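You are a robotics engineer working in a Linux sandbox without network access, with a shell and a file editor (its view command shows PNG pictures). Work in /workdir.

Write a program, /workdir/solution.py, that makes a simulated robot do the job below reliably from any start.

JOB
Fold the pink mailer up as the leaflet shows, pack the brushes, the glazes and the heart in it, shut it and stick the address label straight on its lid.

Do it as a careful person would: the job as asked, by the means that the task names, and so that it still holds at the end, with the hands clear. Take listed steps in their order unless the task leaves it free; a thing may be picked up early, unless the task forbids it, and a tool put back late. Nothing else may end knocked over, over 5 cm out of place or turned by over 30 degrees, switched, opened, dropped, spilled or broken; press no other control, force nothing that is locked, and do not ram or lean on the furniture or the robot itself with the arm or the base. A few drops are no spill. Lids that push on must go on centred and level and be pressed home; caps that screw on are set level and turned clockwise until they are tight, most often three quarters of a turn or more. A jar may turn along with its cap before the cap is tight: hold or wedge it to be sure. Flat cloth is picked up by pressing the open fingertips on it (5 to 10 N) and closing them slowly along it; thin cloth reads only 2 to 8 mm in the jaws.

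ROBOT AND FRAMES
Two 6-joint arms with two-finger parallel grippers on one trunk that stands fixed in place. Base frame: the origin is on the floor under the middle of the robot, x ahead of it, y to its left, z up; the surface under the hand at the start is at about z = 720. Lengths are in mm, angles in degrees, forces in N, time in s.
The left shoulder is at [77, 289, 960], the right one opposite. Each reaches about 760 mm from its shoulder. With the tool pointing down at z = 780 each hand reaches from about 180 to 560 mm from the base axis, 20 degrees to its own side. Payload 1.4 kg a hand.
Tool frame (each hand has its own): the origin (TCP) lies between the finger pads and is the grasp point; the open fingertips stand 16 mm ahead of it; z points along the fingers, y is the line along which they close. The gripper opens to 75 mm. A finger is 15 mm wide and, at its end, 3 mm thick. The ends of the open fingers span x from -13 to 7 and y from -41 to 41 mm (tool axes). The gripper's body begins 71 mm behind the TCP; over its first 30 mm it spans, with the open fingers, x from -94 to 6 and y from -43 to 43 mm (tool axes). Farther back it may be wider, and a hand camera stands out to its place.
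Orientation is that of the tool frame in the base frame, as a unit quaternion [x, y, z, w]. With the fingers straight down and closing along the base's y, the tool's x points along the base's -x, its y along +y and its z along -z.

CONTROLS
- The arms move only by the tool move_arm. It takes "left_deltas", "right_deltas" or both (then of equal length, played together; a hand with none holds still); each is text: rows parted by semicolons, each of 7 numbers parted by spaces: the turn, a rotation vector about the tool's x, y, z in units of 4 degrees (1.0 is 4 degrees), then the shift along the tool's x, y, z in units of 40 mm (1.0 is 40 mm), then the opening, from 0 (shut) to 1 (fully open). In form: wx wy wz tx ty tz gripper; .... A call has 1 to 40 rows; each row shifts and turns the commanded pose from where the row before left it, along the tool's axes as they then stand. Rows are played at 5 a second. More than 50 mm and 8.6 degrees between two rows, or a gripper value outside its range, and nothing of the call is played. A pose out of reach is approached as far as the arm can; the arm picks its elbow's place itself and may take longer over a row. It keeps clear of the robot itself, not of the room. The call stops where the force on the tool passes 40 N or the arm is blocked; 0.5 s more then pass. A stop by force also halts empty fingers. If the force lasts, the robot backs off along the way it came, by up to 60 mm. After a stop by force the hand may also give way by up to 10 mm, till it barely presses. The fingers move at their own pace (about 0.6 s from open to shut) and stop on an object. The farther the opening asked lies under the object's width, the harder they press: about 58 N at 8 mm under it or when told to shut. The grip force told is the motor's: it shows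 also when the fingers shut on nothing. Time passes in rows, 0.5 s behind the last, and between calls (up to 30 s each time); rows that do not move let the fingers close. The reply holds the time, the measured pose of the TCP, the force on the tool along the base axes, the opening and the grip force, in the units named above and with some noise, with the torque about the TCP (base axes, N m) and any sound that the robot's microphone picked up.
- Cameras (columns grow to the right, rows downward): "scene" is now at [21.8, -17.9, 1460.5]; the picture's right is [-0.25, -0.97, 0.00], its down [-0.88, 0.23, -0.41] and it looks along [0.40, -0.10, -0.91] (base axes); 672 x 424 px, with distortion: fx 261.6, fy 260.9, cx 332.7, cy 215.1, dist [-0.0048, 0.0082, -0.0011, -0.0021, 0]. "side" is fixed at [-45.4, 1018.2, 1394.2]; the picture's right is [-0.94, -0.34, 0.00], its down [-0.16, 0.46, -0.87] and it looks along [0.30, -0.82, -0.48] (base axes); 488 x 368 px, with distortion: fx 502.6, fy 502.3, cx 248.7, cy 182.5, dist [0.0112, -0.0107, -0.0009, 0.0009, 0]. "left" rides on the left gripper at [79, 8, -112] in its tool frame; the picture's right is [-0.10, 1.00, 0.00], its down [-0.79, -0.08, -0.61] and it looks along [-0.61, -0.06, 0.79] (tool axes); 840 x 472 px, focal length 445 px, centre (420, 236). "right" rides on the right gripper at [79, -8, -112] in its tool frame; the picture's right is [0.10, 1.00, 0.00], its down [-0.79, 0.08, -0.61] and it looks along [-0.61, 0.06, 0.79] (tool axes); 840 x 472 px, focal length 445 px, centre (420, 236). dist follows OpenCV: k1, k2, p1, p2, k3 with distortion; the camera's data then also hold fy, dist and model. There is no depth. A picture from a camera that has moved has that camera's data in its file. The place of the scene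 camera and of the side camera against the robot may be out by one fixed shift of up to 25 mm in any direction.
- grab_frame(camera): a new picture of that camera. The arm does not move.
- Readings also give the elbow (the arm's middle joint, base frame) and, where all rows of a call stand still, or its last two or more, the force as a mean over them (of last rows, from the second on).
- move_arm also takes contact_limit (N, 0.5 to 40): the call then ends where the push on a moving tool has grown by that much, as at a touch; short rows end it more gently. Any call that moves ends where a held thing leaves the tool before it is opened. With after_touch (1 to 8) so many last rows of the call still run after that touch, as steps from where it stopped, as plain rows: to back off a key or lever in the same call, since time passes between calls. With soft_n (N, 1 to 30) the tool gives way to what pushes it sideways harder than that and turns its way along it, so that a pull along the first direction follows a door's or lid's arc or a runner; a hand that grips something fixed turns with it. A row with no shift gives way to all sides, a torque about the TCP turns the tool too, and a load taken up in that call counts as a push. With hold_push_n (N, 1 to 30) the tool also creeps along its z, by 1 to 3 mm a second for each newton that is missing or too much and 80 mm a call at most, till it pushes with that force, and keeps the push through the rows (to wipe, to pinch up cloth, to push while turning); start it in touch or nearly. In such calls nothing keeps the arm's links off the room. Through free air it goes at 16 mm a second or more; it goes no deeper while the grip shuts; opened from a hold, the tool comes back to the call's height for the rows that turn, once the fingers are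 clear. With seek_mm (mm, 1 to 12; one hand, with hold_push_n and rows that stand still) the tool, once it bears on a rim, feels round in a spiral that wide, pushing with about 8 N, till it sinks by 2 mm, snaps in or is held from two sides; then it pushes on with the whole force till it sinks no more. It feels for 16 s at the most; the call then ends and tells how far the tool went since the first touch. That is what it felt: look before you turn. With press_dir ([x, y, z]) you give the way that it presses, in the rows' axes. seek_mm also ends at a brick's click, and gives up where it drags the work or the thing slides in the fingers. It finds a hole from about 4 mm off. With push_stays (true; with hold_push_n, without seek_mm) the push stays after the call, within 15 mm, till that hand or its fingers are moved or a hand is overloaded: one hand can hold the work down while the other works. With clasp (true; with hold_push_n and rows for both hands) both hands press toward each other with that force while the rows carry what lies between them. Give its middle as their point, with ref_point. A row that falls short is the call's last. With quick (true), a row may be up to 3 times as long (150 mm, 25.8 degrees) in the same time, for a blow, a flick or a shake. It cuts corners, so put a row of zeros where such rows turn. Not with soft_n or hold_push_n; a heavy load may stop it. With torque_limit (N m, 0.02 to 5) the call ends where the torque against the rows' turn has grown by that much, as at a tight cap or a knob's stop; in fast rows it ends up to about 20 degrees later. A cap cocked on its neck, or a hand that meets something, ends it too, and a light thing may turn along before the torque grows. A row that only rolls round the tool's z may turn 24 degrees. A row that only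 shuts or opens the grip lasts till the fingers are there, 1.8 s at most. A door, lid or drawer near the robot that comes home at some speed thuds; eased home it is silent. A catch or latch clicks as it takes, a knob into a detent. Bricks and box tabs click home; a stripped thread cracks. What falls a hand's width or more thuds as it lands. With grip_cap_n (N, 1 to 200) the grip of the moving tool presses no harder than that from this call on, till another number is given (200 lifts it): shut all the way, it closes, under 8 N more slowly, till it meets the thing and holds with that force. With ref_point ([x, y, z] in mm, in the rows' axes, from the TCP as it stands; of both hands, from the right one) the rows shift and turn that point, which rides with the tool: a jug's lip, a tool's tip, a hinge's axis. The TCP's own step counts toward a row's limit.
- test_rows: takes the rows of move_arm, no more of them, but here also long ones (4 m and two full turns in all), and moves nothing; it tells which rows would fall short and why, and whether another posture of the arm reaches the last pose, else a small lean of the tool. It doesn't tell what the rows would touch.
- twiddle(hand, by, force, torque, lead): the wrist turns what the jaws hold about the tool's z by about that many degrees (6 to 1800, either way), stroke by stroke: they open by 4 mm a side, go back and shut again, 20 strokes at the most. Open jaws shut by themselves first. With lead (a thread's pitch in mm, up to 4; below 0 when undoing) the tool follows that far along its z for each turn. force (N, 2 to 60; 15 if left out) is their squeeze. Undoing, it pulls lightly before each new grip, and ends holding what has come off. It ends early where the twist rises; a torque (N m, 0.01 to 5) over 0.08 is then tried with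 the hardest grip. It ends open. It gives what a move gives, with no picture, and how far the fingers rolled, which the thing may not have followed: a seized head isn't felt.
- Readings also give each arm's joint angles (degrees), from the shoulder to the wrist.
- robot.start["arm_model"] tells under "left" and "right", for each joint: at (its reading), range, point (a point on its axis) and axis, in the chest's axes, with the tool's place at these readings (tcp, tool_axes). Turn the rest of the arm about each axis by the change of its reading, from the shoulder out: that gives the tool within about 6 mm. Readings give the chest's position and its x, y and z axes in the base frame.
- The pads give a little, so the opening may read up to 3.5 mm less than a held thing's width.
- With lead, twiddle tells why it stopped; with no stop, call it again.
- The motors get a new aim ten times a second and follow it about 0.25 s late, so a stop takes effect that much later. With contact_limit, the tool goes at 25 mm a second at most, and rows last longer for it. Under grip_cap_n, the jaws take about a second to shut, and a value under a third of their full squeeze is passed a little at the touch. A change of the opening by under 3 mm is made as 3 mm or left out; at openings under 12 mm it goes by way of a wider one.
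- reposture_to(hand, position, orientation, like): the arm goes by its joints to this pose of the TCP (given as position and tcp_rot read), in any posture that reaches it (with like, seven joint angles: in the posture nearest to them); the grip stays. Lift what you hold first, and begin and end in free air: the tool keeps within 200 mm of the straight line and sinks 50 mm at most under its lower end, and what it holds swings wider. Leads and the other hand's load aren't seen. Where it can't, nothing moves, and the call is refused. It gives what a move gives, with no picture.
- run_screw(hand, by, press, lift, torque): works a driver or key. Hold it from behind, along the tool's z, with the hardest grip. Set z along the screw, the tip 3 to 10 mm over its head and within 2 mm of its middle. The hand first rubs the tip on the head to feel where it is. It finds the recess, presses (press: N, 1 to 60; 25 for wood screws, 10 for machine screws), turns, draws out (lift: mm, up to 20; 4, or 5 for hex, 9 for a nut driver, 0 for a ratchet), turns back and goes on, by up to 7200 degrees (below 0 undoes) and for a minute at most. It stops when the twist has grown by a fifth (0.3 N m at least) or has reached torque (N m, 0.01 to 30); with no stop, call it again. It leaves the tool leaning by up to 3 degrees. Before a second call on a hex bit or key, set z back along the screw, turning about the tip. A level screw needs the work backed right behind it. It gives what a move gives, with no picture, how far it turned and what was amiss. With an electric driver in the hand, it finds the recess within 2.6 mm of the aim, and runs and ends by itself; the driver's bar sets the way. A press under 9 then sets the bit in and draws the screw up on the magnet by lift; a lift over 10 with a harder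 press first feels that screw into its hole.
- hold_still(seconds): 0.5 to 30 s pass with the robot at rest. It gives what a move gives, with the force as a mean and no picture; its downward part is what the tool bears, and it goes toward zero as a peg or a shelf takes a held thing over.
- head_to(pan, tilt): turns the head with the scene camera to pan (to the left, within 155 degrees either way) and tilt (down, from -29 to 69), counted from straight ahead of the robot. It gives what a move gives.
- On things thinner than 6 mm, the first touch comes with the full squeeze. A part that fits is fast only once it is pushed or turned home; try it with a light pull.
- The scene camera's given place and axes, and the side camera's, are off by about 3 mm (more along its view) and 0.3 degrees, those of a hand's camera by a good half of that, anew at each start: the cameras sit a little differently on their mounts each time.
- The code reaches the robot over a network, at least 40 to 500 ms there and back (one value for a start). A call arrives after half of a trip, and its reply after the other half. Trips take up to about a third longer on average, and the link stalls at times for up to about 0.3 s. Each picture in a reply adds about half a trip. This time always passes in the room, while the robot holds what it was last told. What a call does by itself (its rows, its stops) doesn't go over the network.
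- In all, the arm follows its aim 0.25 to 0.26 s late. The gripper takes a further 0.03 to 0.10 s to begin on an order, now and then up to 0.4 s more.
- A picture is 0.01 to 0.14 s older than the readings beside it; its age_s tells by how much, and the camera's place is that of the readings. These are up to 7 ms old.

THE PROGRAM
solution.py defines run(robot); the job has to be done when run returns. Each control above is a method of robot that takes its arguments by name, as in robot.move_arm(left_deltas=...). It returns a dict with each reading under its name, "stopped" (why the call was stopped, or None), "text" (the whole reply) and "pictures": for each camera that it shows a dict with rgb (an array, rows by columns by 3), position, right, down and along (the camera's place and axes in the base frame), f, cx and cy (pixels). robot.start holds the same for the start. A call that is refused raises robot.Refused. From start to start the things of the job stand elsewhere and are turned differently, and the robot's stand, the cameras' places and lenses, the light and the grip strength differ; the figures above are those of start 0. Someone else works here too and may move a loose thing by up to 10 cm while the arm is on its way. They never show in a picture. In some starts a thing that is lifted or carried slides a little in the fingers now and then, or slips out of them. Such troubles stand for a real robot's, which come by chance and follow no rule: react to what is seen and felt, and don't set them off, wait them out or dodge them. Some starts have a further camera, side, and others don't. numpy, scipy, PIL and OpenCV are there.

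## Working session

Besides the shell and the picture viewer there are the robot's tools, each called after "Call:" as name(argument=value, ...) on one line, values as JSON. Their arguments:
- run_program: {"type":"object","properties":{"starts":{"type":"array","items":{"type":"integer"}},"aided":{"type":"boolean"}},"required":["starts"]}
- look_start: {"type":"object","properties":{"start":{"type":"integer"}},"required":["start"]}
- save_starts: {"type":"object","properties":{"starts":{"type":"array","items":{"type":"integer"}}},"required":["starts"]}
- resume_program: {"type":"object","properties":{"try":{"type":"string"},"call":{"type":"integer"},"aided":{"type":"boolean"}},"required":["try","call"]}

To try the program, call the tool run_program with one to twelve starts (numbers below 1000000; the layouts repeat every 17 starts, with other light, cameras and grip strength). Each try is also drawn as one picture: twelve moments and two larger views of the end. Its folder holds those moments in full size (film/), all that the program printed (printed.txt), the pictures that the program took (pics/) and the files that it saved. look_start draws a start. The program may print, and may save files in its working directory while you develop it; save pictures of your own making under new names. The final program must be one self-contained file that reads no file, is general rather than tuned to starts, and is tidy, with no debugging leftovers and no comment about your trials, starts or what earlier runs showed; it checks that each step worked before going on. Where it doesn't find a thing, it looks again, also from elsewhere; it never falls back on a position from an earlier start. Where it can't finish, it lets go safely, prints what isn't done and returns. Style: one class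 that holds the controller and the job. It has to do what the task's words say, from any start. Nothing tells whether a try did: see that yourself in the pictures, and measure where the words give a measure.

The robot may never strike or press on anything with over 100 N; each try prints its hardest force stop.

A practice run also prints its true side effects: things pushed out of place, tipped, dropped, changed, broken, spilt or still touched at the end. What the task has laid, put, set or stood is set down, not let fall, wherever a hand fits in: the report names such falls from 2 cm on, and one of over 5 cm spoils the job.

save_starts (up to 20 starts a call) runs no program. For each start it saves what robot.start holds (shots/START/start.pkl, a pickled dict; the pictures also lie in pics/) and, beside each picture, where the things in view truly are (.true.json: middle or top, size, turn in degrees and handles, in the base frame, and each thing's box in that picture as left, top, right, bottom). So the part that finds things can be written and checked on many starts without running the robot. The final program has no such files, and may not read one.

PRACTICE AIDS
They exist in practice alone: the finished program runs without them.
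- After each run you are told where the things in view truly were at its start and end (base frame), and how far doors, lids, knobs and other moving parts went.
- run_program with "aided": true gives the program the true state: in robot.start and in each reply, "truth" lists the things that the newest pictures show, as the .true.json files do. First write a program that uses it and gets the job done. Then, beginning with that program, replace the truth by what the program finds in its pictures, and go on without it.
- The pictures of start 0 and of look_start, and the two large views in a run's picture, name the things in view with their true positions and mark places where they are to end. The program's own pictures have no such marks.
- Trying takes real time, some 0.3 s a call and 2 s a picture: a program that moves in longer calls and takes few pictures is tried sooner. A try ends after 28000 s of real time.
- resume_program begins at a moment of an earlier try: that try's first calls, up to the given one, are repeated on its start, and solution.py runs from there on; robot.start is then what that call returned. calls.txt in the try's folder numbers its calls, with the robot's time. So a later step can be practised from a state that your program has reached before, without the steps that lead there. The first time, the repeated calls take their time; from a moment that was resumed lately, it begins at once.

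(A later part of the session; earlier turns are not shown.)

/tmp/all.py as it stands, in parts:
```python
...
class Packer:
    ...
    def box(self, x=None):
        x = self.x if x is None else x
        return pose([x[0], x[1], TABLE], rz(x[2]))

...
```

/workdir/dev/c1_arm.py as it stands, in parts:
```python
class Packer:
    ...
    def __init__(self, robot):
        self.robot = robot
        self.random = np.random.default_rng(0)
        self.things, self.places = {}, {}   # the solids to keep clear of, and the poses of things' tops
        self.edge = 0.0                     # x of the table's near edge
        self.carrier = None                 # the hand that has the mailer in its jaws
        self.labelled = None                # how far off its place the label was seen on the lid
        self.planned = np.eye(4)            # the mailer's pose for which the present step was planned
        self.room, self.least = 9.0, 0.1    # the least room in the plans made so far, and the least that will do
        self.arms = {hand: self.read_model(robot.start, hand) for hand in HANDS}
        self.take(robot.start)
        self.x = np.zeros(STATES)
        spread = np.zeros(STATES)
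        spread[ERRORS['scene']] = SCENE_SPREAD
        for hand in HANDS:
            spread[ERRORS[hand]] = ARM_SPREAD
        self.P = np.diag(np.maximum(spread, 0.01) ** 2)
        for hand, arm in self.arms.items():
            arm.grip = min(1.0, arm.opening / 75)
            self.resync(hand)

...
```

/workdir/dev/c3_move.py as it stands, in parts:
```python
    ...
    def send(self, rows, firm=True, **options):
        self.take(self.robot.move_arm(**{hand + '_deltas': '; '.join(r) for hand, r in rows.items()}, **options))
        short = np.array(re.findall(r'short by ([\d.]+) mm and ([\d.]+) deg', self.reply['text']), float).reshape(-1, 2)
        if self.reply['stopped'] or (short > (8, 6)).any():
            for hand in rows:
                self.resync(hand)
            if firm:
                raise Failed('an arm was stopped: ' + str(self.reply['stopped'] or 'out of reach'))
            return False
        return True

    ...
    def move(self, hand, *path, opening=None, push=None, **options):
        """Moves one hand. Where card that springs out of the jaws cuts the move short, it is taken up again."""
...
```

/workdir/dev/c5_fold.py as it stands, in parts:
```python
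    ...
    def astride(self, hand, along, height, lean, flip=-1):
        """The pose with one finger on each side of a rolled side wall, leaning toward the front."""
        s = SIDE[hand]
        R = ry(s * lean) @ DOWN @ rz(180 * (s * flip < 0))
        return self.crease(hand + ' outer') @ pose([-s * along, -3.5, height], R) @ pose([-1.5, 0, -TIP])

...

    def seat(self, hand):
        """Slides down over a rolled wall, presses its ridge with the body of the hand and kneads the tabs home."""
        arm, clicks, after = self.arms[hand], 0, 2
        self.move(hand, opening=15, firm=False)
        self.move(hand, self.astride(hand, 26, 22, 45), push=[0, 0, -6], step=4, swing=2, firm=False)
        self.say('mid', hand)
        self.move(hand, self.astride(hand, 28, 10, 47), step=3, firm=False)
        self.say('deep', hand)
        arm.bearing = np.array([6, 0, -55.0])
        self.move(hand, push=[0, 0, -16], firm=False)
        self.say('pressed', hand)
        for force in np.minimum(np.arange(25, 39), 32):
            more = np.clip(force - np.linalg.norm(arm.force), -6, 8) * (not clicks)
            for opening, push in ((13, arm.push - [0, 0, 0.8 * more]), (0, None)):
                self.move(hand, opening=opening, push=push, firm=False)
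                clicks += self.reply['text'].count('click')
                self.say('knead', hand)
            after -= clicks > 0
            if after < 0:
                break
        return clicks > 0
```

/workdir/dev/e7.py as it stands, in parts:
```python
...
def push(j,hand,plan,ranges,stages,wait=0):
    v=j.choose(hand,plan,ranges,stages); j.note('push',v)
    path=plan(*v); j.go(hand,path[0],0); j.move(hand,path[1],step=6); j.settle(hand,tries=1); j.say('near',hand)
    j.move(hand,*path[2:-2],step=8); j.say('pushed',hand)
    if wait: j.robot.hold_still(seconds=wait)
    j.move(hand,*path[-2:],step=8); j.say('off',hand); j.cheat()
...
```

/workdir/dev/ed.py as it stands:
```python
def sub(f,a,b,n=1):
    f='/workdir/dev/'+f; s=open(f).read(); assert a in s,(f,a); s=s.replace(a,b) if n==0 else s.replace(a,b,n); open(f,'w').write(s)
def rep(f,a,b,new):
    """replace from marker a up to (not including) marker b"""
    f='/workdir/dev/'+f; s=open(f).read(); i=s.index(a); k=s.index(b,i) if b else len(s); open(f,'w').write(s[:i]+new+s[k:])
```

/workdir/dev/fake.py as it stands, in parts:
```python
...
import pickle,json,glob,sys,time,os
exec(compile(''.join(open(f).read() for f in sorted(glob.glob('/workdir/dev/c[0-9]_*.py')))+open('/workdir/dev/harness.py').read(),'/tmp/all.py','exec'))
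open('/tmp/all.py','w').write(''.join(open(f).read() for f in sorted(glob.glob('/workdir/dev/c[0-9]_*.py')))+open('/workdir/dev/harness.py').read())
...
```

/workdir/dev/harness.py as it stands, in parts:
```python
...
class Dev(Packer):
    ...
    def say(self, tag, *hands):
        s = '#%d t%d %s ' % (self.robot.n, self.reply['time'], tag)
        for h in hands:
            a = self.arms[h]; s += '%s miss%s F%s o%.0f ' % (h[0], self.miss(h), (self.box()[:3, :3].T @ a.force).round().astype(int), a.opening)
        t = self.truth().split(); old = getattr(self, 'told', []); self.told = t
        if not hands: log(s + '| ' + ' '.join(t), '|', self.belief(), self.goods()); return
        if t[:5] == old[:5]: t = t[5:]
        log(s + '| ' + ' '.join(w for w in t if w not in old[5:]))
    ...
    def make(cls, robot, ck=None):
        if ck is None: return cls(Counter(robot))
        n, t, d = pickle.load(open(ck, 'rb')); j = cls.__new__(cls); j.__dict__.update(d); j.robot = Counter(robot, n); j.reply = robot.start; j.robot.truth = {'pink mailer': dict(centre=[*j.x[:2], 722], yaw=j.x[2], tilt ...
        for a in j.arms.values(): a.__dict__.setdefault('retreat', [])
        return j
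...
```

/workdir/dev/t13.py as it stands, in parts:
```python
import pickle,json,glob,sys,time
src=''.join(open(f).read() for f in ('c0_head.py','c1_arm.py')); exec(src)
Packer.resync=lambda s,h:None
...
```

```bash
cd /workdir
python3 - <<'F'
import sys; sys.path.insert(0,'dev')
from ed import *
s=open('dev/c5_fold.py').read()
i=s.index("    def seat(self, hand):")
s=s[:i]+'''    def seat(self, hand):
        """Slides down over a rolled wall and presses its ridge with the body of the hand, till the tabs click.

        The tops of the ears lock under the ridge by friction, so the hand works them down by swaying from side to side.
        """
        arm, after = self.arms[hand], 5
        self.move(hand, opening=15, firm=False)
        self.move(hand, self.astride(hand, 26, 22, 45), push=[0, 0, -6], step=4, swing=2, firm=False)
        self.say('mid', hand)
        self.move(hand, self.astride(hand, 28, 10, 47), step=3, firm=False)
        self.say('deep', hand)
        arm.bearing, clicks = np.array([6, 0, -55.0]), self.clicks
        self.move(hand, push=[0, 0, -14], firm=False)
        self.say('pressed', hand)
        for stroke in range(40):
            if stroke % 8 == 0 and self.clicks == clicks:
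                down = arm.push[2] - np.clip(22 + stroke / 5 - arm.force[2], -5, 7)
                self.move(hand, opening=13, push=[0, 0, down], firm=False)
                self.move(hand, opening=0, grip_cap_n=200, firm=False)
                self.say('knead', hand)
            sway = self.box()[:3, 0] * 10 * (-1) ** stroke
            self.move(hand, push=sway + [0, 0, min(arm.push[2], -10)], grip_cap_n=10, firm=False)
            self.say('sway', hand)
            after -= self.clicks > clicks
            if after == 0:
                break
        self.move(hand, opening=13, push=arm.push * [0, 0, 1], grip_cap_n=200, firm=False)
        self.say('seated', hand)
        return self.clicks > clicks
'''
open('dev/c5_fold.py','w').write(s)
sub('c3_move.py',"        short = np.array(re","        self.clicks += self.reply['text'].count('click')\n        short = np.array(re")
sub('c1_arm.py',"        self.labelled = None ","        self.clicks = 0                     # how many clicks have been heard\n        self.labelled = None ")
sub('harness.py',"        for a in j.arms.values()","        j.__dict__.setdefault('clicks', 0)\n        for a in j.arms.values()")
F
cat dev/c4_plan.py
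```

```text
    # ------------------------------------------------------------ planning

    def balls(self, hand, q, opening):
        """Centres and radii of balls that cover a hand and its forearm, and their z in the tool's frame."""
        T, p, axes = self.chain(hand, q)
        shape = np.vstack([hand_shape(opening), self.arms[hand].cargo])
        centres = shape[:, :3] @ np.swapaxes(T[..., :3, :3], -1, -2) + T[..., None, :3, 3]
        motor = p[..., 4, :] - 40 * SIDE[hand] * axes[..., 4, :]
        arm = [p[..., 4, :], motor, *np.linspace(p[..., 3, :], p[..., 2, :], 6)]
        return (np.concatenate([centres, np.stack(arm, -2)], -2), np.r_[shape[:, 3], 36, 34, 42, 38, 38, 40, 44, 50],
                np.r_[shape[:, 2], np.full(len(arm), -200)])

    def true_joints(self, hand, T):
        """The joint angles that an arm without errors would need for true poses, and the margin left."""
        errors = self.x[ERRORS[hand]]
        base, more = self.flaws(hand, errors, np.array([0, -5, -1, -0.5, 0, 0]))
        q, margin = self.solve(hand, inverse(base) @ T)
        limits = self.arms[hand].limits + more[:, None]
        return q, np.minimum(margin + 3, np.minimum(q - limits[:, 0], limits[:, 1] - q).min(-1))

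    def occupied(self, hand, poses, opening):
        """Balls (x, y, z, radius) that cover a hand at true poses."""
        centres, radii, _ = self.balls(hand, self.true_joints(hand, np.array(poses))[0], opening)
        centres = apply(self.flaws(hand, self.x[ERRORS[hand]], np.zeros(6))[0], centres)
        return np.concatenate([np.c_[c, radii] for c in centres])

    def clearance(self, hand, q, opening, folds=None, touch=False, ignore=(), avoid=None):
        """How freely a hand stands at these joint angles: 0 is in touch, 1 and more is ample room.

        With `touch` the fingertips may touch the mailer ('card') or the table too ('all').
        `avoid` holds the balls of the other arm.
        """
        centres, radii, z = self.balls(hand, q, opening)
        centres = apply(self.flaws(hand, self.x[ERRORS[hand]], np.zeros(6))[0], centres)
        wanted = np.clip(2 + 0.11 * (TIP - z), 2 if touch else 5, 14)
        gap = centres[..., 2] - TABLE
        box = (folds or {}).get('box', self.box())
        for name, T in panel_poses({**self.angles(), **(folds or {})}).items():
            if name not in ignore:
                HULLS[name].T = box @ T
                gap = np.minimum(gap, distance(HULLS[name], centres))
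        if touch:
            gap[..., z > 5] = 99 if touch == 'all' else centres[..., z > 5, 2] - TABLE
        for name, solid in {**self.things, 'plate': PLATE}.items():
            if name not in ignore and distance(solid, centres[:, 0]).min() < 550 - 250 * (name in GOODS):
                gap = np.minimum(gap, distance(solid, centres))
        if avoid is None:
            other = OTHER[hand]
            avoid = self.occupied(other, [self.arms[other].goal], self.arms[other].grip * 75)
        near = np.flatnonzero(((avoid[:, :3] + avoid[:, 3:] + 95 > centres.min((0, 1)))
                               & (avoid[:, :3] - avoid[:, 3:] - 95 < centres.max((0, 1)))).all(1))
        for part in np.array_split(near, 1 + len(near) // 100) if len(near) else ():
            apart = cdist(centres.reshape(-1, 3), avoid[part, :3]) - avoid[part, 3]
            gap = np.minimum(gap, apart.min(1).reshape(gap.shape) - 28)
        return ((gap - radii) / wanted).min(-1)

    def choose(self, hand, plan, ranges, stages, merit=None, avoid=None, jumps=None):
        """The values for which a plan's poses are in reach and have the most room.

        `plan` turns values into one pose for each stage. A range is (lowest, preferred, highest).
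        A stage holds the arguments of `clearance`. `merit` rates values on the same scale as room.
        """
        low, liked, high = np.array(ranges, float).T
        span = np.maximum(high - low, 1e-6)
        values = low + span * self.random.random((100 * len(low), len(low)))
        values[0] = liked
        kept = []
        for spread in np.geomspace(0.2, 0.015, 2 * len(low)):
            q, margin = self.true_joints(hand, np.array([plan(*v) for v in values]))
            jump = np.abs(np.diff(q, axis=1))[:, jumps or slice(None)].max((1, 2), initial=0)
            room = np.minimum(margin.min(1) / 8, (100 - jump) / 8)
            if merit:
                room = np.minimum(room, [merit(*v) for v in values])
            worth = np.argsort(-room)[:150]
            room[np.setdiff1d(np.arange(len(room)), worth)] = -99
            for k, stage in enumerate(stages):
                room[worth] = np.minimum(room[worth], self.clearance(hand, q[worth, k], avoid=avoid, **stage))
            score = np.minimum(room, 1 + 0.03 * np.minimum(room, 3)) - 0.8 * (((values - liked) / span) ** 2).sum(1)
            kept = sorted(kept + list(zip(score, room, values.tolist())), reverse=True)[:5]
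            values = np.array([v for _, _, v in kept]).repeat(12, 0)
            values = np.clip(values + spread * span * self.random.normal(size=values.shape), low, high)
        self.chosen(hand, plan, stages, avoid, *kept[0][1:])
        if kept[0][1] < self.least:
            raise Failed(f'there is no room for the {hand} hand')
        self.room = min(self.room, kept[0][1])
        return kept[0][2]

    def go(self, hand, T, opening=None):
        """Takes a hand to a true pose by a way that is clear."""
        arm = self.arms[hand]
        self.realign(hand)
        openings = {arm.grip * 75, arm.grip * 75 if opening is None else opening}
        ends = self.true_joints(hand, np.array([arm.goal, T]))[0]

        def steps(poses):
            qs, margins = self.true_joints(hand, np.array(poses))
            way = [qs[:1]]
            for a, b in zip(qs, qs[1:]):
                way.append(np.linspace(a, b, 2 + int(np.abs((b - a) * [1, 1, 1, 0.6, 0.5, 0.3]).max() / 1.5))[1:])
            return np.concatenate(way), margins[1:-1].min(initial=99)

        def room(qs):
            return np.min([self.clearance(hand, qs, o) for o in openings], 0)

        def routes():
            yield []
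            for lift in (40, 90, 160):
                up = pose([0, 0, lift])
                yield from ([up @ T], [up @ arm.goal], [up @ arm.goal, up @ T])
            back = pose([0, 0, -50])
            for via in ([], [self.rest_pose(hand)]):
                yield from (via + [T @ back], [arm.goal @ back] + via, [arm.goal @ back] + via + [T @ back])
            for _ in range(120):
                a, b = (nudge(np.r_[self.random.normal(0, 45, 3), self.random.normal(0, 8, 3)]) for _ in 'ab')
                up = pose([0, 0, self.random.uniform(0, 120)])
                yield [up @ arm.goal @ a, up @ T @ b]

        enough, best = min(0.9, room(ends).min() - 0.1), (-99, None)
        for via in routes():
            qs, margin = steps([arm.goal, *via, T])
            if margin > 4:
                best = max(best, (room(qs).min(), qs), key=lambda found: found[0])
                if best[0] >= enough:
                    break
        if best[0] < min(0.1, enough):
            raise Failed(f'there is no clear way for the {hand} hand')
        base = self.flaws(hand, self.x[ERRORS[hand]], np.zeros(6))[0]
        goals = base @ self.chain(hand, best[1][2:-1:2])[0]
        arm.goal, arm.trim = T, arm.trim * 0.5
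        self.drive({hand: [self.joints_for(hand, G)[0] for G in (*goals, T)]},
                   None if opening is None else {hand: opening / 75})
        self.realign(hand)

    @staticmethod
    def rest_pose(hand):
        return pose([290, -SIDE[hand] * 470, 985], DOWN)

    def rest(self, *hands):
        for hand in hands:
            if np.abs(difference(self.arms[hand].goal, self.rest_pose(hand))).max() > 20:
                self.go(hand, self.rest_pose(hand))

    def look(self, hand, point, way, far=(120, 160, 280), slack=25):
        """A picture of a point by a hand's camera, taken about along a direction."""
        heading, lean = np.degrees(np.arctan2(way[1], way[0])), np.degrees(np.arctan2(np.hypot(*way[:2]), -way[2]))

        def plan(heading, lean, roll, far):
            return [pose(point, rz(heading) @ tilted(lean, 0, 0) @ rz(roll)) @ pose([0, 0, -far], ry(25)) @ pose([-79, 0, 112])]

        ranges = [heading + np.array([-slack, 0, slack]), lean + np.array([-slack, 0, slack]), (-180, 0, 180), far]
        self.go(hand, plan(*self.choose(hand, plan, ranges, [dict(opening=75)]))[0], 75)
        return self.shot(hand)

    def watch(self, *creases):
        """Finds the mailer anew from the head, and checks the angles of these creases."""
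        self.loosen(3, 1.5)
        for pan in (0, 15, -15):
            if pan:
                self.take(self.robot.head_to(pan=pan, tilt=62))
            cam = self.shot('scene')
            x, P = self.x.copy(), self.P.copy()
            found = self.track(cam) or (self.search_mailer(cam, 45) and self.track(cam))
            for _ in range(3):
                if not sum(self.gauge(cam, name) for name in creases):
                    break
                gauged = {name: self.angles()[name] for name in creases}
                self.x[BOX.stop:], self.P = x[BOX.stop:], P.copy()
                self.loosen(5, 2)
                self.expect(gauged, 6)
                found = self.track(cam)
            if found:
                self.say('watched')
                return cam
        raise Failed('the mailer is not to be seen')

    def survey(self):
        """Finds the blank, measures the errors of both arms against it, and finds the other things."""
        self.play({hand: [self.rest_pose(hand)] for hand in HANDS}, step=40, swing=7)
        self.take(self.robot.head_to(pan=0, tilt=62))
        self.x[BOX] = 400, 0, -90
        self.search_mailer(self.shot('scene'), 180)
        self.loosen(25, 2)
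        self.watch()
        for hand in HANDS:
            for swing, lean, roll, back in ((0, 15, 0, 170), (-25, 35, 50, 180), (25, 35, -50, 180), (0, 5, 0, 130)):
                centre = apply(self.box(), [0, 30, 0])
                heading = np.degrees(np.arctan2(*(centre - self.arms[hand].base)[1::-1]))

                def plan(lean, back):
                    return [pose(centre, rz(heading + swing) @ tilted(lean, 0, 0) @ rz(roll)) @ pose([0, 0, -back])]

                values = self.choose(hand, plan, [(0, lean, 65), (120, back, 300)], [dict(opening=75)])
                self.go(hand, plan(*values)[0], 75)
                if not self.track(self.shot(hand)):
                    self.rest(hand)
                    self.watch()
            self.rest(hand)
        for pan in (0, 20, -20):
            self.take(self.robot.head_to(pan=pan, tilt=62))
            if self.find_things(self.watch()):
                return
        raise Failed('the goods, the label or the leaflet are not to be seen')

    # ------------------------------------------------------------ giving each step a place
    # A step is a generator: it plans, yields, and then acts. So it can be planned for any place of the mailer.

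    def rehearse(self, step, place, least):
        """Plans a step as if the mailer stood at a place. Returns the room in it, or -9 if that is under `least`."""
        here, goals = self.x[BOX].copy(), {hand: arm.goal for hand, arm in self.arms.items()}
        motion, self.x[BOX], self.room, self.least = self.box(place) @ inverse(self.box()), place, 9.0, least
        try:
            if self.carrier:
                arm = self.arms[self.carrier]
                arm.goal = motion @ arm.goal
                if np.abs(place - here).max() > 0:
                    self.choose(self.carrier, lambda _: [arm.goal], [(0, 0, 0)], [dict(opening=CARD, ignore=PANELS)])
            next(step)
            return self.room
        except Failed:
            return -9.0
        finally:
            self.x[BOX], self.least = here, 0.1
            for hand, arm in self.arms.items():
                arm.goal = goals[hand]

    def free_places(self, hands, wish):
        """Places to which the mailer can be slid, each with a hand; the most promising ones come first."""
        liked, scales, spots = WISHES[wish]
        here, poses = self.x[BOX].copy(), panel_poses(self.angles())
        rim = np.concatenate([apply(poses[name], RIMS[name][0][::3]) for name in PANELS])
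        solids = [solid for name, solid in self.things.items() if name != 'label']

        def gap(place):
            T = self.box(place)
            return min(apply(T, [(-98, -59, 0), (98, -59, 0)])[:, 0].min() - self.edge + 8,
                       *[distance(solid, apply(T, rim)).min() for solid in solids])

        found = []
        for place in self.random.uniform((320, -260, -140), (500, 120, -45), (5000, 3)):
            for hand in hands:
                cost = (((place - liked) / scales) ** 2).sum() + (((place - here) / (300, 300, 90)) ** 2).sum()
                points = apply(self.box(place), [(SIDE[hand] * X, Y, 70) for X, Y, _, _ in spots])
                short = np.maximum([spot[2] for spot in spots] - points[:, 0], 0)
                shoulders = [self.arms[hand if spot[0] > 0 else OTHER[hand]].base for spot in spots]
                far = np.linalg.norm((points - shoulders)[:, :2], axis=1) - [spot[3] for spot in spots]
                tight = 70 - np.min([distance(solid, points) for solid in solids], 0)
                cost += (short ** 2 + np.maximum(far, 0) ** 2 + np.maximum(tight, 0) ** 2).sum() / 15 ** 2
                if wish == 'front':
                    cost += max(self.edge + 12 - apply(self.box(place), [SIDE[hand] * 55, -130, 0])[0], 0) ** 2 / 9
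                found.append((cost, hand, place))
        given, narrowest = [], min(gap(here) - 1, 4)
        for _, hand, place in sorted(found, key=lambda entry: entry[0]):
            if (all(hand != h or np.abs((place - p) / (22, 40, 8)).max() > 1 for h, p in given) and gap(place) > 9
                    and all(gap(between) > narrowest for between in np.linspace(here, place, 7)[1:-1])):
                given.append((hand, place))
                yield hand, place

    def perform(self, make_step, hands, wish, enough=0.65):
        """Does a step with one of these hands, after sliding the mailer to a better place if it is cramped."""
        here, best = self.x[BOX].copy(), SimpleNamespace(room=0.1, step=None)
        elsewhere = self.free_places(hands, wish) if self.handles() else ()
        for k, (hand, place) in enumerate(chain([(hand, here) for hand in hands], islice(elsewhere, 12))):
            step, least = make_step(hand), best.room + 0.1 * (best.step is not None)
            room, drag = self.rehearse(step, place, least), None
            if room > 0 and place is not here:
                drag = next((d for d in (self.drag(place, *handle) for handle in self.handles())
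                             if self.rehearse(d, here, 0.4) > 0), None)
            self.note('rehearsed', wish, hand, place, '%.2f' % room, drag is not None)
            if room > 0 and (drag or place is here):
                best = SimpleNamespace(room=room, step=step, hand=hand, place=place, drag=drag)
            if best.room >= enough - 0.04 * max(k - 4, 0):
                break
        if best.step is None:
            raise Failed('there is no place on the table that leaves room for the hands')
        if best.drag:
            self.planned = self.box()
            next(best.drag, None)
            if np.abs((self.x[BOX] - best.place) / (12, 12, 5)).max() > 1:
                raise Failed('the mailer did not follow')
        self.planned = self.box(best.place)
        next(best.step, None)
        return best.hand

    def shifted(self, path):
        """Planned poses, carried over to where the mailer is now."""
        return [self.box() @ inverse(self.planned) @ T for T in path]

    def approach(self, hand, path, opening):
        """Goes to the first pose of a planned path, and corrects the path by what the hand's camera sees there."""
        self.go(hand, self.shifted(path)[0], opening)
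        self.loosen(1, 0.4)
        shift = slice(ERRORS[hand].start + 6, ERRORS[hand].start + 8)
        self.P[shift, shift] += 0.5 * np.eye(2)
        if not self.track(self.shot(hand)):
            raise Failed('the mailer is not where it was')
        return self.shifted(path)
```

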